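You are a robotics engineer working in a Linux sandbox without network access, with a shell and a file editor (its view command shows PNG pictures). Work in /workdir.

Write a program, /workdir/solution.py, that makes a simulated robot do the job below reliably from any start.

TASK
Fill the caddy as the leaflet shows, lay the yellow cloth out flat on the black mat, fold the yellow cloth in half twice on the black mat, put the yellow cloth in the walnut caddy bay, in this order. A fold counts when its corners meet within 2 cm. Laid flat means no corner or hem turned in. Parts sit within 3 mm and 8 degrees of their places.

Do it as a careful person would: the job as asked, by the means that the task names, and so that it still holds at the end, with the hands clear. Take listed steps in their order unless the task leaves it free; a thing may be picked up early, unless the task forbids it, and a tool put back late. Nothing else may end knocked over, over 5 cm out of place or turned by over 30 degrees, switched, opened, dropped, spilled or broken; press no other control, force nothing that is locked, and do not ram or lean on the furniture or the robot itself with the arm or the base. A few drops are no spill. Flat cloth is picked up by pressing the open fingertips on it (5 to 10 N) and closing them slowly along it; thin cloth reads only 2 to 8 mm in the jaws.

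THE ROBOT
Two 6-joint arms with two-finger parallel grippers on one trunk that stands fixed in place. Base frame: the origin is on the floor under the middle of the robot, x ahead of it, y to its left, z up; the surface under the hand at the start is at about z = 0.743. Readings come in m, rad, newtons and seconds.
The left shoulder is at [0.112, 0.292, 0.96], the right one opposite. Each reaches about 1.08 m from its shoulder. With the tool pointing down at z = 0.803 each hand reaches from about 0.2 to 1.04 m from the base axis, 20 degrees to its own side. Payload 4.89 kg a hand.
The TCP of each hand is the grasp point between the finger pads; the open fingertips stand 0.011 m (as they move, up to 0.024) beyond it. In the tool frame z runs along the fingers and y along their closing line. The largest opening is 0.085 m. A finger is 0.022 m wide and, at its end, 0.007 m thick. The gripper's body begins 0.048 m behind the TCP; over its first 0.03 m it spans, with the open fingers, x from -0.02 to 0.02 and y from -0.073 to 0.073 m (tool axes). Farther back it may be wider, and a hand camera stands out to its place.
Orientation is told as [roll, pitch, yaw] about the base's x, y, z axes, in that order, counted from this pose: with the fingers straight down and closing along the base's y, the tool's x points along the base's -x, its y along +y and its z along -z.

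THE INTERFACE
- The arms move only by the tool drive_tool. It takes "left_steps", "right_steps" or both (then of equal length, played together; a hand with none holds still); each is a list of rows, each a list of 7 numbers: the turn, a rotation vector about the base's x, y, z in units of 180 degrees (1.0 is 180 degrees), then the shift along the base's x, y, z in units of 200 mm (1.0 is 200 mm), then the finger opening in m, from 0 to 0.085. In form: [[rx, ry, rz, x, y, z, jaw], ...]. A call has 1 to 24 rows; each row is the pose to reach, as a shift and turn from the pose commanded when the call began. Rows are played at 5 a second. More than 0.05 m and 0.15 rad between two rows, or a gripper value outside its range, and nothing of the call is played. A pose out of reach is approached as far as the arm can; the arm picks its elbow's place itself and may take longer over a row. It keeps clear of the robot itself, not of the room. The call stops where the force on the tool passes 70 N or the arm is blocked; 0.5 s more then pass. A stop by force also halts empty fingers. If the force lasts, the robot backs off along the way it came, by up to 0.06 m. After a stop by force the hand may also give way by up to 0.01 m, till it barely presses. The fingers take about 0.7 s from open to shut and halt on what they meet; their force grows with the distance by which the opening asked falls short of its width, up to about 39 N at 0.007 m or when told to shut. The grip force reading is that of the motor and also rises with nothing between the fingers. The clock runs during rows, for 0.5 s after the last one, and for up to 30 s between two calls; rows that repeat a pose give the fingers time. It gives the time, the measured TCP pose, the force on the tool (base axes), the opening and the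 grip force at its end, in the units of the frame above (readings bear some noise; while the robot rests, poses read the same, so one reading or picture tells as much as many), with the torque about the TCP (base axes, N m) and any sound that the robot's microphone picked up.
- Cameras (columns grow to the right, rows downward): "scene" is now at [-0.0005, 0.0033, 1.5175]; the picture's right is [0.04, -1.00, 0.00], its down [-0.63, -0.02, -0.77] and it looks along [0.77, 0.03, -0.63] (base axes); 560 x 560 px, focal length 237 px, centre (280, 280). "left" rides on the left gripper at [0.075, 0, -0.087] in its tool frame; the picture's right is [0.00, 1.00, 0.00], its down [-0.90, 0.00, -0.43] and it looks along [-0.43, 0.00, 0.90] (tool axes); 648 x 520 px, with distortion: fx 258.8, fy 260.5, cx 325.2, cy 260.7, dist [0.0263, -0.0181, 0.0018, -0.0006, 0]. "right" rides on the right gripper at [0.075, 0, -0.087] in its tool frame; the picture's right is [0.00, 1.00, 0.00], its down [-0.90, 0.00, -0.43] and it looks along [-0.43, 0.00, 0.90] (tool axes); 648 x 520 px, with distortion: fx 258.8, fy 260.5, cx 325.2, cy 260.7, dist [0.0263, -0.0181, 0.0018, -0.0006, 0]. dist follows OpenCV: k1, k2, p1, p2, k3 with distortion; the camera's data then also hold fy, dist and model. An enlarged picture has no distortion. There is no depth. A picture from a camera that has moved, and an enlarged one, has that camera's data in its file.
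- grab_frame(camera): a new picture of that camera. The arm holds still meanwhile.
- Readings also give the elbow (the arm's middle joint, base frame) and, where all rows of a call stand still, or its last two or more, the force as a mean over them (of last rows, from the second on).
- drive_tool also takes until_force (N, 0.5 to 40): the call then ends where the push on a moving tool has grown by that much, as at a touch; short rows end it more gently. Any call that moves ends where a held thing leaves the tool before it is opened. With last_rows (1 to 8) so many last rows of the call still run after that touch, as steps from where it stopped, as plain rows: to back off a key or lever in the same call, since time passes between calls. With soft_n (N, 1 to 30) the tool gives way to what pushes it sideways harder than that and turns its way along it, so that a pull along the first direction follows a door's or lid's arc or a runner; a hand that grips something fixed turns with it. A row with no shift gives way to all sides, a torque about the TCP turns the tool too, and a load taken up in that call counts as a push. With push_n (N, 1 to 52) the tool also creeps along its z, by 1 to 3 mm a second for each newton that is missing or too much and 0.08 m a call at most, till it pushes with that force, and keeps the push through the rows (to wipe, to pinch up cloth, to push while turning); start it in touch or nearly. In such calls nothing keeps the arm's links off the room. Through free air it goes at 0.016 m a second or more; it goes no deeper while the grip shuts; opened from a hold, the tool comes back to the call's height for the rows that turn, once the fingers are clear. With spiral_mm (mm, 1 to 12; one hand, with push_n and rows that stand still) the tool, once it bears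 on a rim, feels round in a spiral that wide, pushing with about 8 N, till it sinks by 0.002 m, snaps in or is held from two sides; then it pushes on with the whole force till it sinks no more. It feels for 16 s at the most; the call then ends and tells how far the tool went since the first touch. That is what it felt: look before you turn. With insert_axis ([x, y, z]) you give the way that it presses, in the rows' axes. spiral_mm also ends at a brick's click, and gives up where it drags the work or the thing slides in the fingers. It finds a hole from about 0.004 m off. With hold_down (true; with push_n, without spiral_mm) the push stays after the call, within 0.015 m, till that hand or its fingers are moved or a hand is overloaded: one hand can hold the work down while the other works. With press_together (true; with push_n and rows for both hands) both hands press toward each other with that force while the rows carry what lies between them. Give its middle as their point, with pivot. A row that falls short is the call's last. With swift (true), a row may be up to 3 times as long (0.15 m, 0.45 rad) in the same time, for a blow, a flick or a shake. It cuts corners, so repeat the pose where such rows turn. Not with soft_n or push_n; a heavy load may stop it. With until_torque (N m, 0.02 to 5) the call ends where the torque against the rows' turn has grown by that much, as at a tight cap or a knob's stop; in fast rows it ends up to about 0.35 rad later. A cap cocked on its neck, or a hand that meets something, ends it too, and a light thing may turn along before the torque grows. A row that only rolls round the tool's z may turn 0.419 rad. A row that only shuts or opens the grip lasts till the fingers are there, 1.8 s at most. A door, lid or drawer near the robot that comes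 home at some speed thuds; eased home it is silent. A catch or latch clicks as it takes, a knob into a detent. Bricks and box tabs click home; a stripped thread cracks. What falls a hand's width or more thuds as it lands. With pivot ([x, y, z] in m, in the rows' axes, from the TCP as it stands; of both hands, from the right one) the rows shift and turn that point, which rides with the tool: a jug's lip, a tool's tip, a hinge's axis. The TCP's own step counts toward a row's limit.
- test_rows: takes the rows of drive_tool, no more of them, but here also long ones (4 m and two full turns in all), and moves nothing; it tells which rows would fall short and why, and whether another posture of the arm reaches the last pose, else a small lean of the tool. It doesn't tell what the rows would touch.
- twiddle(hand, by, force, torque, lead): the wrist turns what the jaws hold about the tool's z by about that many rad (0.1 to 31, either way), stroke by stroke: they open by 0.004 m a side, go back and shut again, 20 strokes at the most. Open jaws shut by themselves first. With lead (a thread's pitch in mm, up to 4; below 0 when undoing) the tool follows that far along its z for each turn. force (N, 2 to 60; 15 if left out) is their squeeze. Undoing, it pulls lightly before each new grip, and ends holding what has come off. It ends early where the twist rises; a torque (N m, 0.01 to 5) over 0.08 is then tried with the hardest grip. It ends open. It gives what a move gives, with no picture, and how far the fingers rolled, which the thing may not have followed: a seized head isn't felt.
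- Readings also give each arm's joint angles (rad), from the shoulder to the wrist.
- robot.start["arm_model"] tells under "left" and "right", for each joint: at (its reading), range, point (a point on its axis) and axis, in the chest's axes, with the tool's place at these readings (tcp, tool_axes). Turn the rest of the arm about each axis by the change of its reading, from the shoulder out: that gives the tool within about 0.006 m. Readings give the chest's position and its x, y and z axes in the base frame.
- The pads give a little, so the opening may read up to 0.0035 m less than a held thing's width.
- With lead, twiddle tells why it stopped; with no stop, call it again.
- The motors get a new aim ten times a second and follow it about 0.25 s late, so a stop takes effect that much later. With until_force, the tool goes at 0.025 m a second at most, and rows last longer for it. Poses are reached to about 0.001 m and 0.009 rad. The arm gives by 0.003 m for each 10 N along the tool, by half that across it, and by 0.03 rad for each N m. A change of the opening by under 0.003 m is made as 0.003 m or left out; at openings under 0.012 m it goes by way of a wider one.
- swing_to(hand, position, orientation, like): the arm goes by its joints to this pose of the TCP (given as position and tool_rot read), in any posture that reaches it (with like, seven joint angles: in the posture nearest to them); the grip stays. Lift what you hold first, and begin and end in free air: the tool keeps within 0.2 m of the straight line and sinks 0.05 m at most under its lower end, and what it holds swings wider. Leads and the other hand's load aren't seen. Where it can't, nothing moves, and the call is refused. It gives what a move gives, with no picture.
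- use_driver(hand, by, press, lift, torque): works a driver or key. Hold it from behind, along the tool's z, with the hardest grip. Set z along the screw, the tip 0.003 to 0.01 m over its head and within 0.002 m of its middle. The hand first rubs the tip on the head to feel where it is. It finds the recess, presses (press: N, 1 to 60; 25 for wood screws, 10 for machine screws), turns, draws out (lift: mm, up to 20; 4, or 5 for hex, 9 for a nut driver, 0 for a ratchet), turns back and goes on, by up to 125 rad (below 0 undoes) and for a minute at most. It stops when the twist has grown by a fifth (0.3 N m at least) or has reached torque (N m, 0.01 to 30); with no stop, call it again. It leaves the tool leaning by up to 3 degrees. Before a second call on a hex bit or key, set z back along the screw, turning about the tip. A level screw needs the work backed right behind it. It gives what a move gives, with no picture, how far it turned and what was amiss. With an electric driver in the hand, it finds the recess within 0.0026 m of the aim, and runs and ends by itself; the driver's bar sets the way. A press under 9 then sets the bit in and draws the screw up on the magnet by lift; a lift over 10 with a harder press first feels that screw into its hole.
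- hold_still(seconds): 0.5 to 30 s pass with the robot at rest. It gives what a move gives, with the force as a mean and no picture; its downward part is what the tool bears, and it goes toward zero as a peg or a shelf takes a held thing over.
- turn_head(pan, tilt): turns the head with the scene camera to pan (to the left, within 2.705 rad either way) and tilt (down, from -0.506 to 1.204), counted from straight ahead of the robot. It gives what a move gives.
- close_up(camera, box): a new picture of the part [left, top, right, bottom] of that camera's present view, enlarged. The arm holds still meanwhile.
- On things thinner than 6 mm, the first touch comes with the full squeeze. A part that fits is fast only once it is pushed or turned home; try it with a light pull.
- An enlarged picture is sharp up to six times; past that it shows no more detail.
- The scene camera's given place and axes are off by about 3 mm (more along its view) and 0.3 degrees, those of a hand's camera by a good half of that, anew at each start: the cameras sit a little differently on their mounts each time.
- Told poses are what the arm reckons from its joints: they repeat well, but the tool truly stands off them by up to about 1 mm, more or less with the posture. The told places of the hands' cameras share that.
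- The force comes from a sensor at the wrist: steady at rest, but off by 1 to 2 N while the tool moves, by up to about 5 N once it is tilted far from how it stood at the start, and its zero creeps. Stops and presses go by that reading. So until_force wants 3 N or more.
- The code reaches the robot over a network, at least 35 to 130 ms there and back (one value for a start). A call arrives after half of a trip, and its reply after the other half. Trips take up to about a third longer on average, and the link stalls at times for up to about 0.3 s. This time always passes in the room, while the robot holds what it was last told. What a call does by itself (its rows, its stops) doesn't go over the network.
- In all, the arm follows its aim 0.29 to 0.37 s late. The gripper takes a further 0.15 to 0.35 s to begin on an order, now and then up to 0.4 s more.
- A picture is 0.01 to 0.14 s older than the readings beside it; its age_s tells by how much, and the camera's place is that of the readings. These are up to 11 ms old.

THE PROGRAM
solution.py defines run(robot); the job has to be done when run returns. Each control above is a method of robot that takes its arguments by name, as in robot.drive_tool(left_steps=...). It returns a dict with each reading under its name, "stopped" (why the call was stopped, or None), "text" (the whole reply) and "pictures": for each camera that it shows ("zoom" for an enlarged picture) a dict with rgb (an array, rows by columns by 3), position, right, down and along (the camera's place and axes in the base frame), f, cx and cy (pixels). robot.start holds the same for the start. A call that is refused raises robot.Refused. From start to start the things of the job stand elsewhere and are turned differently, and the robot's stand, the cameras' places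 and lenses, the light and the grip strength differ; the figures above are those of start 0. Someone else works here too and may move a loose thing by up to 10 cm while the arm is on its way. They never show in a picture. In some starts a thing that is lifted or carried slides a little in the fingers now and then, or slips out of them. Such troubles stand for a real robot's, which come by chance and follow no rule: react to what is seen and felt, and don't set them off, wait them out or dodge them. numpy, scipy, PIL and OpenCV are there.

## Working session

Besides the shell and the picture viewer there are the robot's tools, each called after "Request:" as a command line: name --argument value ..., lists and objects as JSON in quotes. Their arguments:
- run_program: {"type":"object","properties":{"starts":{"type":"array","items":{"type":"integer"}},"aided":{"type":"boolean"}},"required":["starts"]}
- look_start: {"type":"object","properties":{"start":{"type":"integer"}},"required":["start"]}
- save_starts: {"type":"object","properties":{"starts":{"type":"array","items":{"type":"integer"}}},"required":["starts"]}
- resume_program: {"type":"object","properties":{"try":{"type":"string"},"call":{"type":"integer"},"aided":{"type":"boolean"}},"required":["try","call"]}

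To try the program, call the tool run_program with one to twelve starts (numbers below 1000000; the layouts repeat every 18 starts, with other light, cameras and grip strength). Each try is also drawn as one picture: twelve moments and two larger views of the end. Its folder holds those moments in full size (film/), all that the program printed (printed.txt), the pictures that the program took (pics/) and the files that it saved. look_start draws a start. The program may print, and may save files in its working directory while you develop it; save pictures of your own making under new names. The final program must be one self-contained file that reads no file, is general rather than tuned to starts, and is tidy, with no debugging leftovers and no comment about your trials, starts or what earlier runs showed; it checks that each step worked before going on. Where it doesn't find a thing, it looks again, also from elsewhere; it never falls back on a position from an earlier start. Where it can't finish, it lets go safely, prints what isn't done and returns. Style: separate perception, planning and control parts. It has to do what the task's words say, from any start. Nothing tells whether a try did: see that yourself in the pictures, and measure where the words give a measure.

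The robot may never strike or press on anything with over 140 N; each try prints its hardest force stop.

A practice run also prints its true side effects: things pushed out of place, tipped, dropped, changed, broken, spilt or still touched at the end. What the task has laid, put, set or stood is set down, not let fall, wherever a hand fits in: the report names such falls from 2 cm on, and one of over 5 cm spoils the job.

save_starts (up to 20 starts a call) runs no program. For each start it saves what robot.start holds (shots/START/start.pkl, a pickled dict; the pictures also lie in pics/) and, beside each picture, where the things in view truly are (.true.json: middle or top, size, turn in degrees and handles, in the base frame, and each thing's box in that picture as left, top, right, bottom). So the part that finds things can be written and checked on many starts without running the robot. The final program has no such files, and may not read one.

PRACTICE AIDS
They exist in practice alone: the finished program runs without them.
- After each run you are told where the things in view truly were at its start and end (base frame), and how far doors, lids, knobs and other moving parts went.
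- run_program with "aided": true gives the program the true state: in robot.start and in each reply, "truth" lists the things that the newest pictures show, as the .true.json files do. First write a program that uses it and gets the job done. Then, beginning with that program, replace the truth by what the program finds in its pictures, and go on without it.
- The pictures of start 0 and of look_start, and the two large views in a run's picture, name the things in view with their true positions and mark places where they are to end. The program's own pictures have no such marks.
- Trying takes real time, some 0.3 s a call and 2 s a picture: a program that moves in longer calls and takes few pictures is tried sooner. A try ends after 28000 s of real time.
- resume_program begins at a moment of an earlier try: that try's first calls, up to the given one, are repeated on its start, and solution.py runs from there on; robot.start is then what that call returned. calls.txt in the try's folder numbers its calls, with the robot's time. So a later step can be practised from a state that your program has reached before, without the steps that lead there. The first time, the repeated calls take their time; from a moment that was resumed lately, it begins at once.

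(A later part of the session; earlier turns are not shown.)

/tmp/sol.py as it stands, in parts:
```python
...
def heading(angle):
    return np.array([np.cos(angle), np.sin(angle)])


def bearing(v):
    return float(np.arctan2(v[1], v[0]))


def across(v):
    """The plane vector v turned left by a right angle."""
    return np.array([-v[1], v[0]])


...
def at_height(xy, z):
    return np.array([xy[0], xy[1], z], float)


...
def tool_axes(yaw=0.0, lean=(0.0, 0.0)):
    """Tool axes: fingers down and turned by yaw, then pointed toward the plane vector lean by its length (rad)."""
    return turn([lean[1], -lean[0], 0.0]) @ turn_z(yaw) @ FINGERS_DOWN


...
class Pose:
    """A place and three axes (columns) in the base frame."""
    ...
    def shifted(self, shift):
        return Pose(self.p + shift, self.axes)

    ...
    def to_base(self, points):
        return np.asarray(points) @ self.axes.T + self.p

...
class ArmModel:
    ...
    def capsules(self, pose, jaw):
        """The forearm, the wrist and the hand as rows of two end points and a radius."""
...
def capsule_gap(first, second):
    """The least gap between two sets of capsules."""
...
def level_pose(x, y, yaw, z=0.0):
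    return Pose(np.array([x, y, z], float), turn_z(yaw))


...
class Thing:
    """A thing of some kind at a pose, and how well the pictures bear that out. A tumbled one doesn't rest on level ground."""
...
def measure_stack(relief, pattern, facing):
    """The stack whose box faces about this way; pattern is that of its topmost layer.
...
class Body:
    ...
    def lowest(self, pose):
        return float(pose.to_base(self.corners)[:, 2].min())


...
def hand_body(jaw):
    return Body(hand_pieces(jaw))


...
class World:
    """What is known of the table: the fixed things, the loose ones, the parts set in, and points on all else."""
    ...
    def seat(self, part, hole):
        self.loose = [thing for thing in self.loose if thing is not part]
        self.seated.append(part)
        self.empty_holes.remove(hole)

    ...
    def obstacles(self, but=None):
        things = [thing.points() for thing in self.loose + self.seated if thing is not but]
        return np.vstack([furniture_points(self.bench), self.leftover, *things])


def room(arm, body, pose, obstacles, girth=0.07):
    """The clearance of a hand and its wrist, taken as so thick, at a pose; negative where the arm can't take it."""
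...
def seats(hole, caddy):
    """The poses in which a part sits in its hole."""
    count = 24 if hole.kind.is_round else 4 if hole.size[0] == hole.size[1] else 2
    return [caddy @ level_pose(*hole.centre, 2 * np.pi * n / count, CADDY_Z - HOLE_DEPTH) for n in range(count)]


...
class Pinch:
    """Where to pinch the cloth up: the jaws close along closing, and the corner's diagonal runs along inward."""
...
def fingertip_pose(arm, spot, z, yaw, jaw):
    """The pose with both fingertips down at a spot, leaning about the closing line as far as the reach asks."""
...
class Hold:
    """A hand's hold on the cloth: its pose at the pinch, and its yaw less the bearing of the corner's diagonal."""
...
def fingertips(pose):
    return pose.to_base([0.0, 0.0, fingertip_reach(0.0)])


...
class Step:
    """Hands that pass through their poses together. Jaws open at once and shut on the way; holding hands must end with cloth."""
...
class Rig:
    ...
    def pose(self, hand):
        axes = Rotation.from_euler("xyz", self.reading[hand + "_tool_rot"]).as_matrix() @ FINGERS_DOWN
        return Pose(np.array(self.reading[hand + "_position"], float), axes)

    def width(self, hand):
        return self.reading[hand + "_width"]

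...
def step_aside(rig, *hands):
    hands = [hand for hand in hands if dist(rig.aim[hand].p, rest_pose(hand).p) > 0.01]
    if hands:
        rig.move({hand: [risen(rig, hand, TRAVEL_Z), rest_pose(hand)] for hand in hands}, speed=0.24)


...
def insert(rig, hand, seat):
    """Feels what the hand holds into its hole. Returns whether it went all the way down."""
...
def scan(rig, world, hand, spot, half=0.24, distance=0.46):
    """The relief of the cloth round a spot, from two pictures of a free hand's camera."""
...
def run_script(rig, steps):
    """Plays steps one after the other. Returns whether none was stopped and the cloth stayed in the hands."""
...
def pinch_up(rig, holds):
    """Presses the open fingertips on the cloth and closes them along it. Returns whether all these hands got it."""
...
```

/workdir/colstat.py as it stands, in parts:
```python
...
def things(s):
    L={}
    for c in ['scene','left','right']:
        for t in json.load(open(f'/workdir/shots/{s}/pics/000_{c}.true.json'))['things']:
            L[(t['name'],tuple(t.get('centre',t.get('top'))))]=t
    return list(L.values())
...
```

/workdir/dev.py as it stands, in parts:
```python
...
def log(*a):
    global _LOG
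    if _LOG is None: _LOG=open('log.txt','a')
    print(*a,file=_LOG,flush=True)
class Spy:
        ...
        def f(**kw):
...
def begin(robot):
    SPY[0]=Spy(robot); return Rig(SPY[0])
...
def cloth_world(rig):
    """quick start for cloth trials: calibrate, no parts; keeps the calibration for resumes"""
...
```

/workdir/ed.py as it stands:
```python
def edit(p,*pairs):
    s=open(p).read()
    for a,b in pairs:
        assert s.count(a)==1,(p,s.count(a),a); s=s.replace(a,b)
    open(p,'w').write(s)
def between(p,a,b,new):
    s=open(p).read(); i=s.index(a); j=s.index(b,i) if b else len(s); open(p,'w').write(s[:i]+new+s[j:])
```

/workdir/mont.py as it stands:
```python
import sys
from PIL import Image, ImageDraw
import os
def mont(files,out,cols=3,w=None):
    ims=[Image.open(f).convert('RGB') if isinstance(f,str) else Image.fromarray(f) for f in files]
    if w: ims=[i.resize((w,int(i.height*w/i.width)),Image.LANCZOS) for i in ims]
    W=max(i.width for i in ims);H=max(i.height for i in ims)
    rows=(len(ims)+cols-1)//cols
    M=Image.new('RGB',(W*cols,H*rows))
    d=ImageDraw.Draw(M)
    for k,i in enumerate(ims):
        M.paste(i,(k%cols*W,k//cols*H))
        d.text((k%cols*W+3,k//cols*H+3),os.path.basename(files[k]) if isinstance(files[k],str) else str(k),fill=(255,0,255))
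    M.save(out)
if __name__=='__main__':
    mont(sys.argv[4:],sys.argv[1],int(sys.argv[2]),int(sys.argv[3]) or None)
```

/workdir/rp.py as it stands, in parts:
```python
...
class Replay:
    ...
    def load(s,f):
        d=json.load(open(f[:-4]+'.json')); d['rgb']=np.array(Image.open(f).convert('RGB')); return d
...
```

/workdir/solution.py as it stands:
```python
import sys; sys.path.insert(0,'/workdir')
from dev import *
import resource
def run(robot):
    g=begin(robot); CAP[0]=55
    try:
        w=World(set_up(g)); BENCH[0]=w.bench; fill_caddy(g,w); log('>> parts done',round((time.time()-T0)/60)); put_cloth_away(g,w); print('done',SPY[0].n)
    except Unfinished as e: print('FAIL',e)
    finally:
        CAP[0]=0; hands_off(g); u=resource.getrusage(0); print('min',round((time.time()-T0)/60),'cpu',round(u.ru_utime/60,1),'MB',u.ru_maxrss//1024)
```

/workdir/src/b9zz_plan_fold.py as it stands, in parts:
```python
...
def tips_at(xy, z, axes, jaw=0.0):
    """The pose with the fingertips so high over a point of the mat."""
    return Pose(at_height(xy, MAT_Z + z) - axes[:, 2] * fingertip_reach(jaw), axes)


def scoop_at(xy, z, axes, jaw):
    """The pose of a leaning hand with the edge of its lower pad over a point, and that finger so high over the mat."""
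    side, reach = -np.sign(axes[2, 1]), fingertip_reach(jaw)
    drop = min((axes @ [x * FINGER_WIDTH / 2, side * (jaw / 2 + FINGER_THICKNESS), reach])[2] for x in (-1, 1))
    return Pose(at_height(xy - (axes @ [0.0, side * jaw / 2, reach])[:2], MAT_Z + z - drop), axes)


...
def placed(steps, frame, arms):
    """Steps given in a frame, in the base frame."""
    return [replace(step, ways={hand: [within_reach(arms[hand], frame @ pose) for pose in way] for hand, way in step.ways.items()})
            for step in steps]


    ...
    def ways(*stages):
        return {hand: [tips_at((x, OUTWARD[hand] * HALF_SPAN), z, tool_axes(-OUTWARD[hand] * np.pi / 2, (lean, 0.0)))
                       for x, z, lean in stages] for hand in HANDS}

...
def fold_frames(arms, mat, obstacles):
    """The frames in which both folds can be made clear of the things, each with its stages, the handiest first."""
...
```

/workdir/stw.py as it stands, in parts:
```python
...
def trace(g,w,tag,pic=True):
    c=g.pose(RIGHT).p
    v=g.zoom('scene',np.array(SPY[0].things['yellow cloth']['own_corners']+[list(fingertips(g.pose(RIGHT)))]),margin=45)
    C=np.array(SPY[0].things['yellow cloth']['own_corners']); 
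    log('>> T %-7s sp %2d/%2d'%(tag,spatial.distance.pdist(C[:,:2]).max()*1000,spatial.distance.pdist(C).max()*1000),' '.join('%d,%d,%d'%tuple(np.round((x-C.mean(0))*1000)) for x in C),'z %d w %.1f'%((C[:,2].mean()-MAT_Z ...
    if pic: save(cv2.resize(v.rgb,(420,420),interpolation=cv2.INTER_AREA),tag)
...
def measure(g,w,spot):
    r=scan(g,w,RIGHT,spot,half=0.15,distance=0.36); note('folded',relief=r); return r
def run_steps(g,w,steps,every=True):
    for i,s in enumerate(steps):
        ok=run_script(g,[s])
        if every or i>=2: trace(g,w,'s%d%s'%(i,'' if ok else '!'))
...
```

```bash
cd /workdir; sed -n '/^#758 /,/^#771 /p' runs/080_start181/log.txt | cut -c1-230; echo; sed -n '/^#772 /,$p' runs/080_start183/log.txt | cut -c1-230; echo; cat runs/079_start0/log.txt | cut -c1-230
```

```text
#758 close_up real 0.8 t=None {'camera': 'right', 'box': [191, 45, 467, 267]}
>> match {'score': 0.68}
>> stack {'top': [76.0, 63.0], 'tips': [[75.0, 60.0], [70.0, 72.0]], 'apex': [-1.0, 1.0], 'true': [[74.0, 61.0], [67.0, 70.0], [73.0, 60.0], [69.0, 70.0]]}
>> 81 folded 0.25 [] {'stack': (array([152., 148.]), np.float64(0.97), 0.013)} spread 12: 21,157,3 14,166,2 20,156,2 16,166,13 @ 758
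#759 drive_tool real 3.5 t=1471.5 {} | right n=11 [0.642, -0.0004, 0.7883] [0.002, 0.0, 0.775] w=0.0683 g=0.1 F=[0.2, -0.5, 1.2]
#760 drive_tool real 2.1 t=1472.7 {} | right n=2 [0.6422, -0.0001, 0.7664] [0.002, 0.0, 0.777] w=0.0683 g=0.0 F=[-0.4, -0.8, 1.5]
#761 drive_tool real 38.4 t=1482.2 {'push_n': 7} | right n=13 [0.6419, -0.0007, 0.7669] [0.0, 0.0, 0.777] w=0.0028 g=7.3 F=[-0.7, -1.4, 8.6]
>> pinch {'w': [('right', 0.0028, np.float64(7.3), 0.0)]}
#762 drive_tool real 9.0 t=1483.9 {} | right n=5 [0.6421, -0.0007, 0.7946] [0.0, 0.0, 0.777] w=0.0028 g=7.3 F=[0.1, -1.0, 0.3]
#763 drive_tool real 18.7 t=1487.0 {} | right n=12 [0.7359, 0.0906, 1.007] [0.0, -0.002, 0.768] w=0.0028 g=7.5 F=[0.1, -1.3, 0.7]
#764 drive_tool real 28.1 t=1491.0 {} | right n=16 [0.5947, -0.2481, 1.0066] [-0.002, -0.005, 2.355] w=0.0028 g=7.8 F=[-0.1, -0.2, 0.2]
#765 drive_tool real 26.8 t=1495.5 {} | right n=19 [0.7631, -0.4174, 0.7748] [-0.002, -0.005, 2.355] w=0.0028 g=7.3 F=[-0.5, -0.1, 2.1]
#766 drive_tool real 7.7 t=1497.6 {} | right n=4 [0.7631, -0.4173, 0.7749] [-0.002, -0.005, 2.355] w=0.0396 g=0.2 F=[0.0, -0.4, 1.6]
#767 drive_tool real 3.4 t=1499.8 {} | right n=7 [0.7631, -0.4171, 0.9066] [-0.002, -0.005, 2.355] w=0.04 g=0.1 F=[0.2, -0.8, 0.3]
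#768 drive_tool real 2.3 t=1502.3 {} | right n=9 [0.7363, -0.323, 1.0106] [0.129, 0.0, 1.569] w=0.0851 g=0.0 F=[-0.1, -0.7, 0.4]
#769 close_up real 1.5 t=None {'camera': 'right', 'box': [180, 46, 453, 265]}
#770 drive_tool real 2.1 t=1504.1 {} | right n=5 [0.6658, -0.3231, 1.0109] [-0.131, 0.002, 1.569] w=0.0851 g=0.1 F=[0.2, -0.2, 0.4]
#771 close_up real 1.2 t=None {'camera': 'right', 'box': [192, 45, 465, 265]}

#772 close_up real 1.0 t=None {'camera': 'right', 'box': [192, 48, 463, 265]}
>> match {'score': 0.67}
>> stack {'top': [77.0, 68.0], 'tips': [[75.0, 68.0], [74.0, 69.0]], 'apex': [0.0, 1.0], 'true': [[73.0, 67.0], [73.0, 69.0], [74.0, 65.0], [61.0, 71.0]]}
>> 86 folded 0.26 [] {'stack': (array([149., 152.]), np.float64(0.98), 0.004)} spread 14: 12,165,5 12,167,1 13,163,17 0,169,2 @ 772
#773 drive_tool real 4.7 t=1524.9 {} | right n=11 [0.5367, 0.0493, 0.7889] [0.005, -0.002, 0.786] w=0.0685 g=0.1 F=[0.0, 0.1, -0.1]
#774 drive_tool real 2.7 t=1526.0 {} | right n=2 [0.5364, 0.0494, 0.7666] [0.005, -0.002, 0.786] w=0.0685 g=0.1 F=[-0.5, -0.2, 0.6]
#775 drive_tool real 13.4 t=1528.6 {'push_n': 7} | right n=13 [0.5371, 0.0487, 0.7629] [0.0, -0.004, 0.785] w=0.0568 g=0.1 F=[-0.3, -0.2, 0.0] STOP stopped in row 6 (right hand): the held thing left the tool; the commanded pose is
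#776 drive_tool real 48.9 t=1537.5 {'push_n': 7} | right n=8 [0.5372, 0.0509, 0.7676] [0.005, -0.009, 0.789] w=0.0029 g=8.1 F=[-2.9, 1.0, 8.9]
>> pinch {'w': [('right', 0.0029, np.float64(8.0), 0.0)]}
#777 drive_tool real 12.2 t=1539.3 {} | right n=5 [0.5368, 0.049, 0.7941] [0.004, -0.002, 0.788] w=0.0029 g=8.2 F=[-0.2, -0.1, 0.2]
#778 drive_tool real 21.3 t=1542.5 {} | right n=12 [0.629, 0.1398, 1.0058] [-0.004, 0.011, 0.782] w=0.0029 g=7.7 F=[-0.6, -0.3, 0.0]
#779 drive_tool real 22.5 t=1546.5 {} | right n=16 [0.4942, -0.2005, 1.0053] [-0.005, 0.005, 2.354] w=0.0029 g=8.3 F=[0.0, 0.1, 0.2]
#780 drive_tool real 65.5 t=1555.9 {'until_force': 4} | right n=6 [0.4947, -0.2005, 0.7978] [-0.004, 0.005, 2.354] w=0.0029 g=10.5 F=[-0.3, 0.2, 1.9] STOP stopped in row 6 (right hand): the force on the tool changed by as much as 
#781 drive_tool real 9.5 t=1557.7 {} | right n=3 [0.4945, -0.2005, 0.7979] [-0.004, 0.005, 2.354] w=0.0176 g=0.1 F=[-0.2, 0.2, 0.5]
#782 drive_tool real 11.8 t=1562.8 {} | right n=22 [0.4795, -0.5005, 1.0602] [0.005, 0.002, -0.004] w=0.0176 g=0.1 F=[0.1, 0.0, 0.1]

>> 23:04:19
#1 drive_tool real 1.6 t=440.2 {} | right n=4 [0.5706, 0.1416, 1.0105] [-0.133, -0.005, 1.569] w=0.0851 g=0.1 F=[0.6, -0.3, 0.1]
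#2 close_up real 0.9 t=None {'camera': 'right', 'box': [194, 44, 469, 265]}
#3 drive_tool real 1.3 t=442.1 {} | right n=5 [0.6402, 0.1415, 1.0106] [0.129, -0.002, 1.569] w=0.0851 g=0.1 F=[-0.1, -0.2, 0.0]
#4 close_up real 0.8 t=None {'camera': 'right', 'box': [182, 46, 455, 266]}
>> match {'score': 0.76}
>> stack {'top': [78.0, 69.0], 'tips': [[72.0, 72.0], [69.0, 75.0]], 'true': [[74.0, 69.0], [70.0, 74.0], [68.0, 72.0], [72.0, 74.0]]}
#5 close_up real 1.9 t=None {'camera': 'scene', 'box': [181, 236, 309, 363]}
>> T start   sp  7/ 9 3,-4,2 -1,2,3 -3,0,1 1,2,-5 z 6 w 85.1
#6 drive_tool real 8.8 t=449.3 {} | right n=24 [0.5665, 0.0712, 0.8982] [-0.032, 0.005, -1.36] w=0.0684 g=0.1 F=[0.2, 0.0, 0.1]
#7 drive_tool real 4.8 t=452.4 {} | right n=11 [0.5412, 0.0475, 0.7635] [-0.002, -0.004, -2.375] w=0.0684 g=0.1 F=[0.6, -0.7, -0.4]
#8 drive_tool real 70.5 t=469.6 {'push_n': 7} | right n=19 [0.5415, 0.0473, 0.7678] [0.002, 0.0, -2.377] w=0.0019 g=38.7 F=[0.7, -0.9, 7.2]
#9 close_up real 1.4 t=None {'camera': 'scene', 'box': [199, 272, 318, 392]}
>> T pinch   sp  9/ 9 3,-6,1 -1,2,2 -3,1,-1 0,2,-4 z 4 w 1.9
>> yaws -2.370895647634703 -0.78823703115554
#10 drive_tool real 26.9 t=473.4 {} | right n=14 [0.6335, 0.1374, 1.0058] [-0.004, -0.005, -2.37] w=0.0019 g=39.0 F=[0.4, -0.5, -0.3]
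#11 drive_tool real 26.8 t=477.1 {} | right n=15 [0.4805, -0.1854, 1.0057] [0.0, -0.004, -0.789] w=0.0019 g=38.5 F=[0.2, 0.2, -0.2]
#12 drive_tool real 31.1 t=481.9 {} | right n=20 [0.6599, -0.3652, 0.774] [0.002, -0.004, -0.789] w=0.0019 g=38.8 F=[0.1, 0.2, 0.1]
#13 close_up real 1.7 t=None {'camera': 'scene', 'box': [301, 280, 420, 399]}
>> T s2      sp 10/10 -1,-4,1 -3,-4,0 1,3,1 3,5,-1 z 7 w 1.9
#14 drive_tool real 9.5 t=484.5 {} | right n=4 [0.66, -0.3653, 0.7741] [0.0, -0.004, -0.789] w=0.0502 g=0.0 F=[-0.5, 0.0, -0.1]
#15 close_up real 1.0 t=None {'camera': 'scene', 'box': [301, 280, 420, 399]}
>> T s3      sp 11/11 -1,-4,1 -3,-4,0 1,3,0 3,6,-2 z 7 w 50.2
#16 drive_tool real 2.5 t=485.7 {} | right n=1 [0.6596, -0.3655, 0.8152] [0.002, -0.004, -0.789] w=0.0502 g=0.1 F=[0.6, -0.4, -0.4]
#17 drive_tool real 5.4 t=488.1 {} | right n=3 [0.6605, -0.3657, 0.8158] [0.002, -0.004, -0.789] w=0.0 g=29.8 F=[0.0, 0.3, -0.7]
#18 drive_tool real 1.0 t=489.3 {} | right n=2 [0.66, -0.3654, 0.8863] [0.002, -0.004, -0.789] w=0.0 g=29.1 F=[0.9, -0.9, -0.6]
#19 drive_tool real 4.4 t=494.0 {} | right n=20 [0.6348, -0.2738, 1.0099] [0.122, -0.003, 1.569] w=0.0851 g=0.0 F=[0.5, -0.5, -0.6]
#20 close_up real 1.0 t=None {'camera': 'right', 'box': [184, 46, 457, 266]}
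#21 drive_tool real 1.2 t=495.9 {} | right n=5 [0.565, -0.2734, 1.0104] [-0.134, 0.002, 1.574] w=0.0851 g=0.0 F=[0.4, 0.0, 0.0]
#22 close_up real 1.2 t=None {'camera': 'right', 'box': [195, 47, 469, 266]}
>> 0 folded 0.25 [] {} spread 12: -145,-254,9 -147,-254,8 -143,-247,8 -141,-244,6 @ 22
>> 23:07:47
```

```bash
cd /workdir; python3 mont.py /tmp/m.png 4 330 runs/080_start181/v017.png runs/080_start181/v018.png runs/080_start184/v013.png runs/080_start184/v014.png runs/080_start190/v014.png runs/080_start190/v015.png runs/080_start183/v008.png runs/080_start183/v009.png; for s in 184 190 183; do grep -B4 -A7 "pinch {'w': \[('right', [0-9.]*, np.float64([0-9.-]*), 0.0)\]" runs/080_start$s/log.txt | grep -E "push_n|n=19" | cut -c1-170; done; grep -h "push_n': 7" runs/080_start181/log.txt | grep -o "w=[0-9.]* g=[0-9.]*" | tr '\n' ';'
```

```text
#619 drive_tool real 30.7 t=1239.2 {'push_n': 7} | right n=13 [0.5988, 0.0916, 0.7671] [0.0, -0.002, 0.761] w=0.0045 g=12.4 F=[-0.4, 0.0, 6.9]
#623 drive_tool real 21.2 t=1252.7 {} | right n=19 [0.7627, -0.3187, 0.7757] [0.002, 0.002, 2.36] w=0.0039 g=11.2 F=[-0.3, 0.6, 2.1]
#667 drive_tool real 26.3 t=1297.9 {'push_n': 7} | right n=13 [0.6513, 0.0374, 0.7672] [0.002, 0.003, 0.77] w=0.0016 g=29.9 F=[1.1, -3.7, 6.8]
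#671 drive_tool real 22.6 t=1311.3 {} | right n=19 [0.8108, -0.3661, 0.7739] [0.002, 0.002, 2.354] w=0.0016 g=29.2 F=[-0.2, 0.0, 0.2]
#596 drive_tool real 8.9 t=1110.5 {'push_n': 7} | right n=13 [0.5395, 0.0498, 0.7634] [0.0, 0.0, 0.784] w=0.0528 g=0.1 F=[0.4, -0.4, 1.5] STOP stopped in row 6 (right han
#597 drive_tool real 41.4 t=1119.8 {'push_n': 7} | right n=8 [0.5392, 0.0504, 0.7671] [-0.002, -0.002, 0.784] w=0.0032 g=5.5 F=[0.5, -1.4, 6.9]
#601 drive_tool real 23.2 t=1133.3 {} | right n=19 [0.6623, -0.368, 0.7735] [0.002, -0.002, 2.36] w=0.0029 g=5.0 F=[-0.2, 0.0, 0.4]
#775 drive_tool real 13.4 t=1528.6 {'push_n': 7} | right n=13 [0.5371, 0.0487, 0.7629] [0.0, -0.004, 0.785] w=0.0568 g=0.1 F=[-0.3, -0.2, 0.0] STOP stopped in row 6 (righ
#776 drive_tool real 48.9 t=1537.5 {'push_n': 7} | right n=8 [0.5372, 0.0509, 0.7676] [0.005, -0.009, 0.789] w=0.0029 g=8.1 F=[-2.9, 1.0, 8.9]
w=0.0064 g=4.7;w=0.0016 g=29.7;w=0.0071 g=7.1;w=0.0021 g=31.1;w=0.0021 g=30.7;w=0.0087 g=28.1;w=0.0021 g=31.1;w=0.0021 g=30.4;w=0.0021 g=31.2;w=0.0021 g=30.7;w=0.0016 g=30.7;w=0.0021 g=30.9;w=0.0021 g=30.8;w=0.0021 g=31.1;w=0.0028 g=7.3;w=0.0021 g=30.3;
```

View /tmp/m.png

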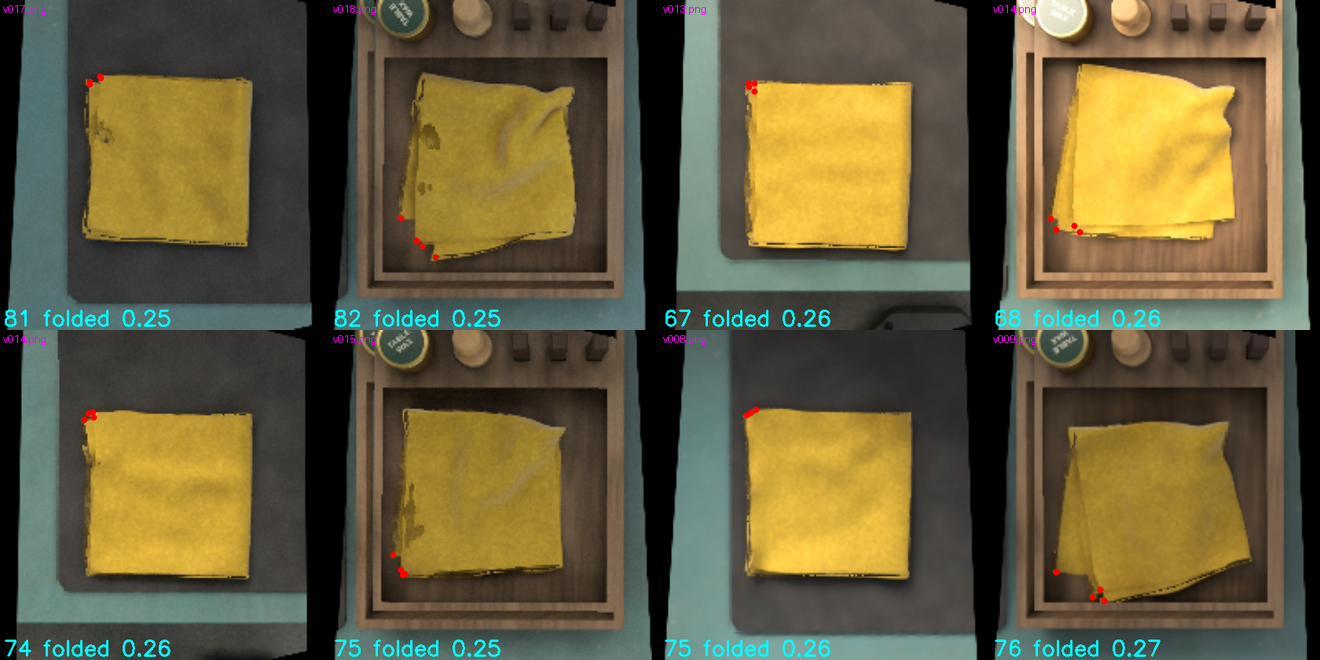

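```bash
cd /workdir; cat runs/076_start0/solution.py | sed -n 3,9p; for r in 075 076; do grep ">> T\|folded" runs/${r}_start0/log.txt; done; sed -n '/^def drawing_in/,/^# ====/p' runs/073_start126/solution.py; sed -n '/^def tool_axes/,/^def yaw_and/p' src/a_geometry.py; sed -n '/^class Hold/,/^def plan_opening/p' src/b9z_plan_cloth.py | grep -n "def \|class " ; sed -n '/^class Step/,/^def stages_of/p' src/*.py; sed -n '/^def stages_of/,/^$/p' src/*.py;  sed -n '/^def step_aside/,/^def /p' src/*.py
```

```text
def run(robot):
    g,w,stack,n=resume_stack(robot)
    if n%3==0: crease_variant(g,w,stack,0.005,0.11)
    if n%3==1: crease_variant(g,w,stack,0.0055,0.4)
    if n%3==2: corner_variant(g,w,stack)
    measure(g,w,w.bench.caddy.to_base([*BAY_CENTRE,0])[:2]); log('>>',time.strftime('%X'))
>> T start   sp  7/ 9 3,-4,2 -1,2,3 -3,0,1 1,2,-5 z 6 w 85.1
>> T plough  sp 13/13 3,-9,1 -1,5,4 -3,3,1 1,2,-4 z 5 w 1.9
>> T s0      sp 28/28 5,-20,-1 -4,7,3 -3,7,2 2,7,-5 z 5 w 1.9
>> T s1      sp 34/34 8,-23,-1 -6,8,3 -4,7,3 1,8,-4 z 8 w 1.9
>> T s2      sp 32/32 8,-22,-1 -6,7,3 -4,6,3 1,8,-4 z 8 w 31.9
>> T s3      sp 32/32 8,-22,-1 -6,7,3 -4,6,3 1,8,-4 z 8 w 31.9
>> 0 folded 0.27 [] {} spread 32: 8,-250,7 -6,-221,11 -4,-222,11 1,-220,4 @ 20
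>> T start   sp  7/ 9 3,-4,2 -1,2,3 -3,0,1 1,2,-5 z 6 w 85.1
>> T plough  sp 11/11 5,-6,2 0,3,2 -4,1,0 -1,1,-5 z 5 w 6.8
>> T s0      sp 13/14 5,-7,2 1,2,3 -3,2,0 -2,4,-4 z 5 w 6.5
>> T s1      sp 14/15 5,-7,2 2,1,2 -3,2,0 -3,5,-4 z 8 w 6.5
>> T s2      sp 14/15 5,-7,2 2,1,2 -3,2,0 -3,5,-4 z 8 w 32.3
>> T s3      sp 14/15 5,-7,2 2,1,2 -3,2,0 -3,5,-4 z 8 w 32.3
>> 0 folded 0.26 [] {} spread 14: 35,-280,10 32,-272,10 27,-271,8 27,-268,4 @ 20
def drawing_in(grip, yaw, caddy):
    """Draws the folded cloth by its crease, gripped at a point with this yaw, low over the rim and down into the bay."""
    bay, final = caddy.to_base([*BAY_CENTRE, 0.0])[:2], bearing(caddy.axes[:, 0])
    away, side = heading(yaw - np.pi / 2), heading(final + np.pi / 2)

    def over_bay(*stages):
        return {RIGHT: [tips_at(bay + y * side, z, tool_axes(final)) for y, z in stages]}

    start = [tips_at(grip + shift * away, z, tool_axes(yaw)) for shift, z in ((0.002, 0.012), (0.03, 0.02))]
    return [Step({RIGHT: start + over_bay((0.21, 0.02), (0.15, 0.062))[RIGHT]}, speed=0.07, settle=1, holding=(RIGHT,)),
            Step(over_bay((0.08, 0.062), (0.04, 0.04), (0.0, 0.025), (-0.052, 0.018)), speed=0.07, settle=1, holding=(RIGHT,)),
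            Step(over_bay((-0.068, 0.018)), {RIGHT: 0.032}, 0.03, 1),
            Step(over_bay((-0.068, 0.12)))]


# =============================================================================
def tool_axes(yaw=0.0, lean=(0.0, 0.0)):
    """Tool axes: fingers down and turned by yaw, then pointed toward the plane vector lean by its length (rad)."""
    return turn([lean[1], -lean[0], 0.0]) @ turn_z(yaw) @ FINGERS_DOWN


def yaw_and_lean(axes):
1:class Hold:
11:class Lay:
18:    def yaws(self, span):
23:def holds_for(hand, arm, pinches, obstacles):
36:def trailing(hand, way, spread=np.pi / 4):
41:def pair_poses(arms, centre, line, span, z, yaws, lean=0.0):
48:def over_fingertips(arm, tips, yaw, lean=(0.0, 0.0)):
56:def fingertips(pose):
61:class Step:
70:def stages_of(steps):
81:def laying(arms, mat, span, yaws, way, lean):
83:    def ways(width, *stages):
93:def plan_laying(arms, start, plan, span, mat, obstacles):
103:def raising_path(arms, poses, centre, z):
114:def path_is_clear(arms, path, obstacles):
126:def first_clear(arms, plans, mat, obstacles):
137:def plan_corner_lay(arms, options, is_open, mat, obstacles):
153:def plan_hem_lay(arms, relief, doubt, mat, obstacles):
175:def plan_opening(arms, relief, anchor, doubt, mat, obstacles):
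class Step:
    """Hands that pass through their poses together. Jaws open at once and shut on the way; holding hands must end with cloth."""
    ways: dict
    jaws: dict = field(default_factory=dict)
    speed: float = 0.1
    settle: int = 0
    holding: tuple = ()


def stages_of(steps):
def stages_of(steps):
    """The {hand: (pose, jaw)} that steps pass through."""
    poses, jaws, stages = {}, dict.fromkeys(HANDS, 0.0), []
    for step in steps:
        jaws |= step.jaws
        for stage in zip(*step.ways.values()):
            poses |= zip(step.ways, stage)
            stages.append({hand: (poses[hand], jaws[hand]) for hand in HANDS})
    return stages

def step_aside(rig, *hands):
    hands = [hand for hand in hands if dist(rig.aim[hand].p, rest_pose(hand).p) > 0.01]
    if hands:
        rig.move({hand: [risen(rig, hand, TRAVEL_Z), rest_pose(hand)] for hand in hands}, speed=0.24)


def balance_on_mat(view, mat):
```

```bash
cd /workdir; cat >> stw.py <<'E'

def drawing_in(grip, yaw, caddy):
    bay, final = caddy.to_base([*BAY_CENTRE, 0.0])[:2], bearing(caddy.axes[:, 0])
    away, side = heading(yaw - np.pi / 2), heading(final + np.pi / 2)
    def over_bay(*stages):
        return {RIGHT: [tips_at(bay + y * side, z, tool_axes(final)) for y, z in stages]}
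    start = [tips_at(grip + shift * away, z, tool_axes(yaw)) for shift, z in ((0.002, 0.012), (0.03, 0.02))]
    return [Step({RIGHT: start + over_bay((0.21, 0.02), (0.15, 0.062))[RIGHT]}, speed=0.07, settle=1, holding=(RIGHT,)),
            Step(over_bay((0.08, 0.062), (0.04, 0.04), (0.0, 0.025), (-0.052, 0.018)), speed=0.07, settle=1, holding=(RIGHT,)),
            Step(over_bay((-0.068, 0.018)), {RIGHT: 0.032}, 0.03, 1),
            Step(over_bay((-0.068, 0.12)))]
def resume_stack(robot):
    g=begin(robot); w=cloth_world(g); log('>>',time.strftime('%X'))
    stack,pat=pickle.load(open('/workdir/pics/stack0.pkl','rb'))
    r=scan(g,w,RIGHT,stack.pose.p[:2],half=0.15,distance=0.36); stack=measure_stack(r,pat,0); trace(g,w,'start',False)
    return g,w,stack,int(os.path.basename(os.getcwd())[:3])
def scooping(lift=0.04):
    sideways=tool_axes(0.0,(0.0,0.7)); leaned=tool_axes(-3*np.pi/4,(0.6,-0.2)); tuft=np.array([0.011,0.011])
    entry,grip=np.array([0.055,0.0]),np.array([0.074,0.022])
    return [Step({LEFT:[tips_at(tuft+(0.006,0.0),lift,leaned)]},speed=0.08,holding=(LEFT,)),
        Step({RIGHT:[scoop_at(entry-(0,0.09),0.12,sideways,0.04),scoop_at(entry-(0.0,0.025),0.03,sideways,0.04)]},{RIGHT:0.04},speed=0.2,settle=1,holding=(LEFT,)),
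        Step({RIGHT:[scoop_at(entry-(0.0,0.008),SCOOP_GAP+0.001,sideways,0.04),scoop_at(entry+(0.0,0.022),SCOOP_GAP,sideways,0.04)]},speed=0.05,settle=1),
        Step({LEFT:[tips_at(tuft,0.014,leaned)],RIGHT:[scoop_at(grip,SCOOP_GAP,sideways,0.04)]},speed=0.05,settle=1),
        Step({RIGHT:[tips_at(grip,0.012,sideways)]},{RIGHT:0.0},settle=2,holding=(RIGHT,)),
        Step({},{LEFT:0.03},settle=3),
        Step({LEFT:[tips_at(tuft-(0.03,0.0),0.06,leaned)]},holding=(RIGHT,))]
def drawing_flat(start,caddy):
    sideways=tool_axes(0.0,(0.0,0.7)); F=caddy@level_pose(*BAY_CENTRE,0.0); F=Pose(at_height(F.p,0),F.axes)
    ov=lambda *st:[F@tips_at((0.0,y),z,sideways) for y,z in st]
    first=start.shifted(np.array([0,-0.03,0.008]))
    return [Step({RIGHT:[first]+ov((0.26,0.03),(0.2,0.062),(0.15,0.062))},speed=0.07,settle=1,holding=(RIGHT,)),
      Step({RIGHT:ov((0.08,0.062),(0.04,0.04),(0.0,0.025),(-0.04,0.016))},speed=0.07,settle=1,holding=(RIGHT,)),
      Step({RIGHT:[F@scoop_at(np.array([0,-0.04]),0.006,sideways,0.025)]},{RIGHT:0.025},0.03,2),
      Step({RIGHT:[F@scoop_at(np.array([0,y]),z,sideways,0.025) for y,z in ((-0.066,0.007),(-0.085,0.04),(-0.085,0.1))]},speed=0.06)]
def scoop_variant(g,w,stack,lift=0.04):
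    F=level_pose(*stack.apex,bearing(stack.pose.axes[:,0])); d=heading(bearing(stack.pose.axes[:,0])+np.pi/4)
    pin=Pinch(stack.apex+0.016*d,across(d),d,MAT_Z,0.01,0.0,0.068)
    h=Hold(LEFT,pin,fingertip_pose(g.arm[LEFT],pin.spot,MAT_Z,bearing(-d),pin.jaw),0,0)
    step_aside(g,RIGHT); pinch_up(g,[h]); trace(g,w,'pinch %.1f'%(g.width(LEFT)*1000))
    S=placed(scooping(lift),F,g.arm)
    for i,s in enumerate(S):
        ok=run_script(g,[s])
        if i in(2,4,6) or not ok: trace(g,w,'c%d%s'%(i,'' if ok else '!'))
    step_aside(g,LEFT)
    run_steps(g,w,drawing_flat(g.aim[RIGHT],w.bench.caddy))
E
cat > t_sr.py <<'E'
from rp import *
import stw; from stw import scooping,drawing_flat
R=Replay('073_start126'); g=R.g; b=R.bench
m0=b.mat.p.copy(); c0=b.caddy.p.copy(); l0=b.leaflet.p.copy()
for mx,my in ((.512,-.035),(.662,.015),(.812,.015)):
    d=np.array([mx-m0[0],my-m0[1],0]); b.mat=Pose(m0+d,b.mat.axes); b.caddy=Pose(c0+d,b.caddy.axes); b.leaflet=Pose(l0+d,b.leaflet.axes)
    w=World(b)
    for hole in HOLES: w.seat(Thing(hole.kind,seats(hole,b.caddy)[0]),hole)
    ob=w.obstacles(); fr=fold_frames(g.arm,b.mat,ob)[0][0]; F=fr@level_pose(-0.015,0,0)
    S=placed(scooping(),F,g.arm); P={}; J={LEFT:0,RIGHT:0.04}; o=[]
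    for s in S:
        J|=s.jaws
        for st in zip(*s.ways.values()):
            P|=zip(s.ways,st)
            if len(P)==2: o.append('%.3f(%.3f,%.3f)'%(capsule_gap(*(g.arm[h].capsules(P[h],J[h]) for h in HANDS)),*(room(g.arm[h],hand_body(J[h]),P[h],ob,0.055) for h in HANDS)))
    print(mx,' '.join(o)); print(' '.join('%.3f'%room(g.arm[RIGHT],hand_body(0.025*(k>1)),p,ob,0.055) for k,s in enumerate(drawing_flat(P[RIGHT],b.caddy)) for p in s.ways[RIGHT]))
print(b.caddy.p,b.mat.p)
E
timeout 100 python3 t_sr.py
cat > solution.py <<'E'
import sys; sys.path.insert(0,'/workdir')
from stw import *
def run(robot):
    g,w,stack,n=resume_stack(robot)
    scoop_variant(g,w,stack)
    measure(g,w,w.bench.caddy.to_base([*BAY_CENTRE,0])[:2]); log('>>',time.strftime('%X'))
E
```

```text
0.512 0.056(0.030,0.030) 0.018(0.030,0.030) 0.013(0.030,0.030) -0.005(0.030,0.030) -0.012(0.030,0.030) 0.004(0.030,0.030) 0.018(0.030,0.030)
0.030 0.030 0.030 0.030 0.030 0.030 0.029 0.008 0.003 0.001 0.015 0.030
0.662 0.056(0.030,0.030) 0.018(0.030,0.030) 0.013(0.030,0.030) -0.005(0.030,0.030) -0.012(0.030,0.030) 0.004(0.030,0.030) 0.018(0.030,0.030)
0.030 0.030 0.030 0.030 0.030 0.030 0.029 0.008 0.003 0.001 0.015 0.030
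0.812 0.056(0.030,0.030) 0.018(0.030,0.030) 0.013(0.030,0.030) -0.005(0.030,0.030) -0.012(0.030,0.030) 0.004(0.030,0.030) 0.018(0.030,0.030)
0.030 0.030 0.030 0.030 0.030 0.030 0.029 0.008 0.003 0.001 0.015 0.030
[ 0.8066 -0.3048  0.    ] [0.812 0.015 0.   ]
```

```bash
cd /workdir; cat > t_sq.py <<'E'
from rp import *
st=pickle.load(open('shots/0/start.pkl','rb'))
class S: start=st
g=Rig(S); F=level_pose(0.527,0.04,0); sideways=tool_axes(0.0,(0.0,0.7)); res=[]
for yaw in (-3*np.pi/4,-2.0,-np.pi/2):
  for lx in (0.6,0.8,0.9):
    for ly in (0,-0.2,-0.4):
        ax=tool_axes(yaw,(lx,ly)); L=F@tips_at((0.017,0.011),0.04,ax); L2=F@tips_at((0.011,0.011),0.014,ax)
        gp=[capsule_gap(g.arm[LEFT].capsules(l,0),g.arm[RIGHT].capsules(F@scoop_at(np.array(xy),0.002,sideways,0.04),0.04)) for l,xy in ((L,(0.055,0.022)),(L,(0.065,0.022)),(L2,(0.074,0.022)))]
        print('%.1f %.1f %.1f'%(yaw,lx,ly),np.round(gp,3),'%.3f'%(hand_body(0.03).lowest(L2)-MAT_Z),end=' | ')
    print()
E
timeout 100 python3 t_sq.py
```

```text
-2.4 0.6 0.0 [-0.024 -0.025 -0.031] 0.001 | -2.4 0.6 -0.2 [-0.005 -0.006 -0.012] -0.000 | -2.4 0.6 -0.4 [0.013 0.012 0.008] -0.001 | 
-2.4 0.8 0.0 [-0.029 -0.027 -0.018] -0.002 | -2.4 0.8 -0.2 [-0.01  -0.008 -0.004] -0.004 | -2.4 0.8 -0.4 [0.009 0.01  0.014] -0.005 | 
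-2.4 0.9 0.0 [-0.029 -0.024 -0.01 ] -0.004 | -2.4 0.9 -0.2 [-0.01  -0.007  0.002] -0.005 | -2.4 0.9 -0.4 [0.008 0.011 0.018] -0.006 | 
-2.0 0.6 0.0 [-0.01  -0.011 -0.021] 0.000 | -2.0 0.6 -0.2 [ 0.008  0.007 -0.001] 0.001 | -2.0 0.6 -0.4 [0.015 0.024 0.019] -0.001 | 
-2.0 0.8 0.0 [-0.016 -0.015 -0.014] -0.003 | -2.0 0.8 -0.2 [0.003 0.003 0.004] -0.003 | -2.0 0.8 -0.4 [0.021 0.021 0.022] -0.003 | 
-2.0 0.9 0.0 [-0.017 -0.015 -0.008] -0.005 | -2.0 0.9 -0.2 [0.001 0.003 0.008] -0.005 | -2.0 0.9 -0.4 [0.02  0.021 0.026] -0.004 | 
-1.6 0.6 0.0 [-0.012 -0.006 -0.004] 0.002 | -1.6 0.6 -0.2 [0.003 0.009 0.01 ] -0.000 | -1.6 0.6 -0.4 [0.017 0.025 0.027] -0.002 | 
-1.6 0.8 0.0 [-0.005 -0.001 -0.   ] -0.002 | -1.6 0.8 -0.2 [0.008 0.016 0.019] -0.003 | -1.6 0.8 -0.4 [0.02  0.029 0.037] -0.005 | 
-1.6 0.9 0.0 [-0.002  0.     0.004] -0.003 | -1.6 0.9 -0.2 [0.012 0.018 0.022] -0.005 | -1.6 0.9 -0.4 [0.021 0.03  0.039] -0.006 | 
```

```bash
cd /workdir; sed -i 's/leaned=tool_axes(-3\*np.pi\/4,(0.6,-0.2))/leaned=tool_axes(-2.0,(0.6,-0.4))/; s/LEFT:\[tips_at(tuft,0.014,leaned)\]/LEFT:[tips_at(tuft,0.019,leaned)]/; s/    sideways=tool_axes(0.0,(0.0,0.7)); F=caddy/    sideways=tool_axes(0.0,(0.0,0.58)); F=caddy/' stw.py; timeout 100 python3 t_sr.py
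```

```text
0.512 0.076(0.030,0.030) 0.017(0.030,0.030) 0.012(0.030,0.030) 0.015(0.030,0.030) 0.019(0.030,0.030) 0.036(0.030,0.030) 0.027(0.030,0.030)
0.030 0.030 0.030 0.030 0.030 0.030 0.030 0.015 0.010 0.005 0.014 0.030
0.662 0.076(0.030,0.030) 0.017(0.030,0.030) 0.012(0.030,0.030) 0.015(0.030,0.030) 0.019(0.030,0.030) 0.036(0.030,0.030) 0.027(0.030,0.030)
0.030 0.030 0.030 0.030 0.030 0.030 0.030 0.015 0.010 0.005 0.014 0.030
0.812 0.076(0.030,0.030) 0.017(0.030,0.030) 0.012(0.030,0.030) 0.015(0.030,0.030) 0.019(0.030,0.030) 0.036(0.030,0.030) 0.027(0.030,0.030)
0.030 0.030 0.030 0.030 0.030 0.030 0.030 0.015 0.010 0.005 0.014 0.030
[ 0.8066 -0.3048  0.    ] [0.812 0.015 0.   ]
```

Request:
resume_program --try "074_start0" --call 195 --aided true

```text
start 0: the program crashed; ended at 469 s after 17 calls; force stops 0; side effects: ck cloth is still touched; picture: runs/081_start0/film.png
truly, at the start (base frame, m): table oil bottle middle [0.774, 0.377, 0.784], turned -178.0 degrees; wood soap bottle middle [0.806, 0.225, 0.78], turned -103.0 degrees; touch up pen middle [0.813, 0.435, 0.792], turned -90.0 degrees; cork block middle [0.894, 0.285, 0.763], turned 140.0 degrees; wax tin middle [0.736, 0.256, 0.758], turned 47.0 degrees; wax applicator middle [0.879, 0.463, 0.765], turned 92.0 degrees; filler stick middle [0.839, 0.501, 0.766], turned -176.0 degrees; filler stick middle [0.669, 0.337, 0.766], turned -126.0 degrees; filler stick middle [0.958, 0.379, 0.766], turned -73.0 degrees; yellow cloth middle [0.576, 0.372, 0.762], its own corners [[0.529, 0.411, 0.741], [0.563, 0.317, 0.741], [0.535, 0.358, 0.789], [0.609, 0.491, 0.741]], 20% lying open; black mat top [0.662, 0.015, 0.743], turned -90.0 degrees; walnut caddy bay top [0.601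, -0.305, 0.746], turned -90.0 degrees; pen holder middle [0.747, 0.435, 0.752], turned -90.0 degrees; walnut caddy middle [0.657, -0.305, 0.757], turned -90.0 degrees
truly, at the end (base frame, m): wood soap bottle middle [0.806, 0.225, 0.78], turned -103.0 degrees; touch up pen middle [0.813, 0.435, 0.792], turned -90.0 degrees; cork block middle [0.894, 0.285, 0.763], turned 140.0 degrees; wax tin middle [0.736, 0.256, 0.758], turned 47.0 degrees; wax applicator middle [0.879, 0.463, 0.765], turned 92.0 degrees; filler stick middle [0.839, 0.501, 0.766], turned -176.0 degrees; filler stick middle [0.669, 0.337, 0.766], turned -126.0 degrees; filler stick middle [0.958, 0.379, 0.766], turned -73.0 degrees; yellow cloth middle [0.6, 0.11, 0.76], its own corners [[0.675, 0.167, 0.748], [0.672, 0.176, 0.749], [0.67, 0.175, 0.746], [0.674, 0.175, 0.744]], 21% lying open; black mat top [0.662, 0.015, 0.743], turned -90.0 degrees; walnut caddy bay top [0.601, -0.305, 0.746], turned -90.0 degrees; walnut caddy middle [0.657, -0.305, 0.757], turned -90.0 degrees; pen holder middle [0.747, 0.435, 0.752], turned -90.0 degrees
Traceback (most recent call last):
  File "solution.py", line 5, in run
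    scoop_variant(g,w,stack)
    ~~~~~~~~~~~~~^^^^^^^^^^^
  File "/workdir/stw.py", line 101, in scoop_variant
    ok=run_script(g,[s])
  File "/workdir/src/f_cloth.py", line 50, in run_script
    stopped = rig.perform(step)
  File "/workdir/src/c_control.py", line 109, in perform
    return self.play(rows, least_gap=0.001)
           ~~~~~~~~~^^^^^^^^^^^^^^^^^^^^^^^
  File "/workdir/src/c_control.py", line 47, in play
    self.reading = self.robot.drive_tool(**steps, **options)
                   ~~~~~~~~~~~~~~~~~~~~~^^^^^^^^^^^^^^^^^^^^
  File "/workdir/dev.py", line 30, in f
    t=time.time(); r=getattr(s.r,name)(**kw); s.n+=1; s.note(r)
                     ~~~~~~~~~~~~~~~~~^^^^^^
Refused: row 1 steps farther than a row can; nothing moved
```

```bash
cd /workdir; r=$(ls -v runs | tail -1); grep ">>" runs/$r/log.txt | grep -v match | cut -c1-200; python3 mont.py /tmp/m.png 5 280 runs/$r/v0*.png
```

```text
>> 00:21:50
>> stack {'top': [78.0, 69.0], 'tips': [[75.0, 67.0], [69.0, 75.0]], 'apex': [1.0, 3.0], 'true': [[74.0, 69.0], [69.0, 74.0], [67.0, 72.0], [71.0, 74.0]]}
>> T start   sp  7/ 9 3,-4,2 -1,2,3 -3,0,1 1,2,-5 z 6 w 85.1
>> pinch {'w': [('left', 0.003, np.float64(7.1), 0.0)]}
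>> T pinch 3.0 sp  8/ 9 2,-6,2 -1,2,2 -3,1,0 1,2,-3 z 4 w 85.1
```

View /tmp/m.png

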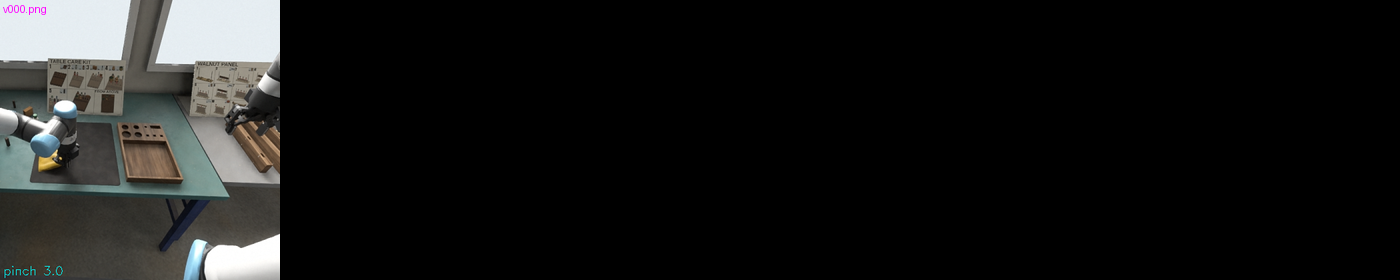

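```bash
cd /workdir; python3 - <<'E'
from ed import *
edit('stw.py',("    S=placed(scooping(lift),F,g.arm)\n","    S=placed(scooping(lift),F,g.arm); g.jaw[RIGHT]=0.04\n"),
("np.array(SPY[0].things['yellow cloth']['own_corners']+[list(fingertips(g.pose(RIGHT)))]),margin=45)","np.array(SPY[0].things['yellow cloth']['own_corners'])+(-0.06,-0.07,0),margin=42)"))
E
```

```text
(no output)
```

Request:
resume_program --try "074_start0" --call 195 --aided true

```text
start 0: the program ran to its end; ended at 508 s after 38 calls; force stops 0; side effects: none; picture: runs/082_start0/film.png
truly, at the start (base frame, m): table oil bottle middle [0.774, 0.377, 0.784], turned -178.0 degrees; wood soap bottle middle [0.806, 0.225, 0.78], turned -103.0 degrees; touch up pen middle [0.813, 0.435, 0.792], turned -90.0 degrees; cork block middle [0.894, 0.285, 0.763], turned 140.0 degrees; wax tin middle [0.736, 0.256, 0.758], turned 47.0 degrees; wax applicator middle [0.879, 0.463, 0.765], turned 92.0 degrees; filler stick middle [0.839, 0.501, 0.766], turned -176.0 degrees; filler stick middle [0.669, 0.337, 0.766], turned -126.0 degrees; filler stick middle [0.958, 0.379, 0.766], turned -73.0 degrees; yellow cloth middle [0.576, 0.372, 0.762], its own corners [[0.529, 0.411, 0.741], [0.563, 0.317, 0.741], [0.535, 0.358, 0.789], [0.609, 0.491, 0.741]], 20% lying open; black mat top [0.662, 0.015, 0.743], turned -90.0 degrees; walnut caddy bay top [0.601, -0.305, 0.746], turned -90.0 degrees; pen holder middle [0.747, 0.435, 0.752], turned -90.0 degrees; walnut caddy middle [0.657, -0.305, 0.757], turned -90.0 degrees
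truly, at the end (base frame, m): table oil bottle middle [0.774, 0.377, 0.784], turned -178.0 degrees; wood soap bottle middle [0.806, 0.225, 0.78], turned -103.0 degrees; touch up pen middle [0.813, 0.435, 0.792], turned -90.0 degrees; cork block middle [0.894, 0.285, 0.763], turned 140.0 degrees; wax tin middle [0.736, 0.256, 0.758], turned 47.0 degrees; wax applicator middle [0.879, 0.463, 0.765], turned 92.0 degrees; filler stick middle [0.839, 0.501, 0.766], turned -176.0 degrees; filler stick middle [0.669, 0.337, 0.766], turned -126.0 degrees; yellow cloth middle [0.584, -0.263, 0.754], its own corners [[0.657, -0.216, 0.751], [0.643, -0.209, 0.775], [0.648, -0.21, 0.774], [0.652, -0.204, 0.775]], 23% lying open; black mat top [0.662, 0.015, 0.743], turned -90.0 degrees; walnut caddy bay top [0.601, -0.305, 0.746], turned -90.0 degrees; walnut caddy middle [0.657, -0.305, 0.757], turned -90.0 degrees; pen holder middle [0.747, 0.435, 0.752], turned -90.0 degrees
```

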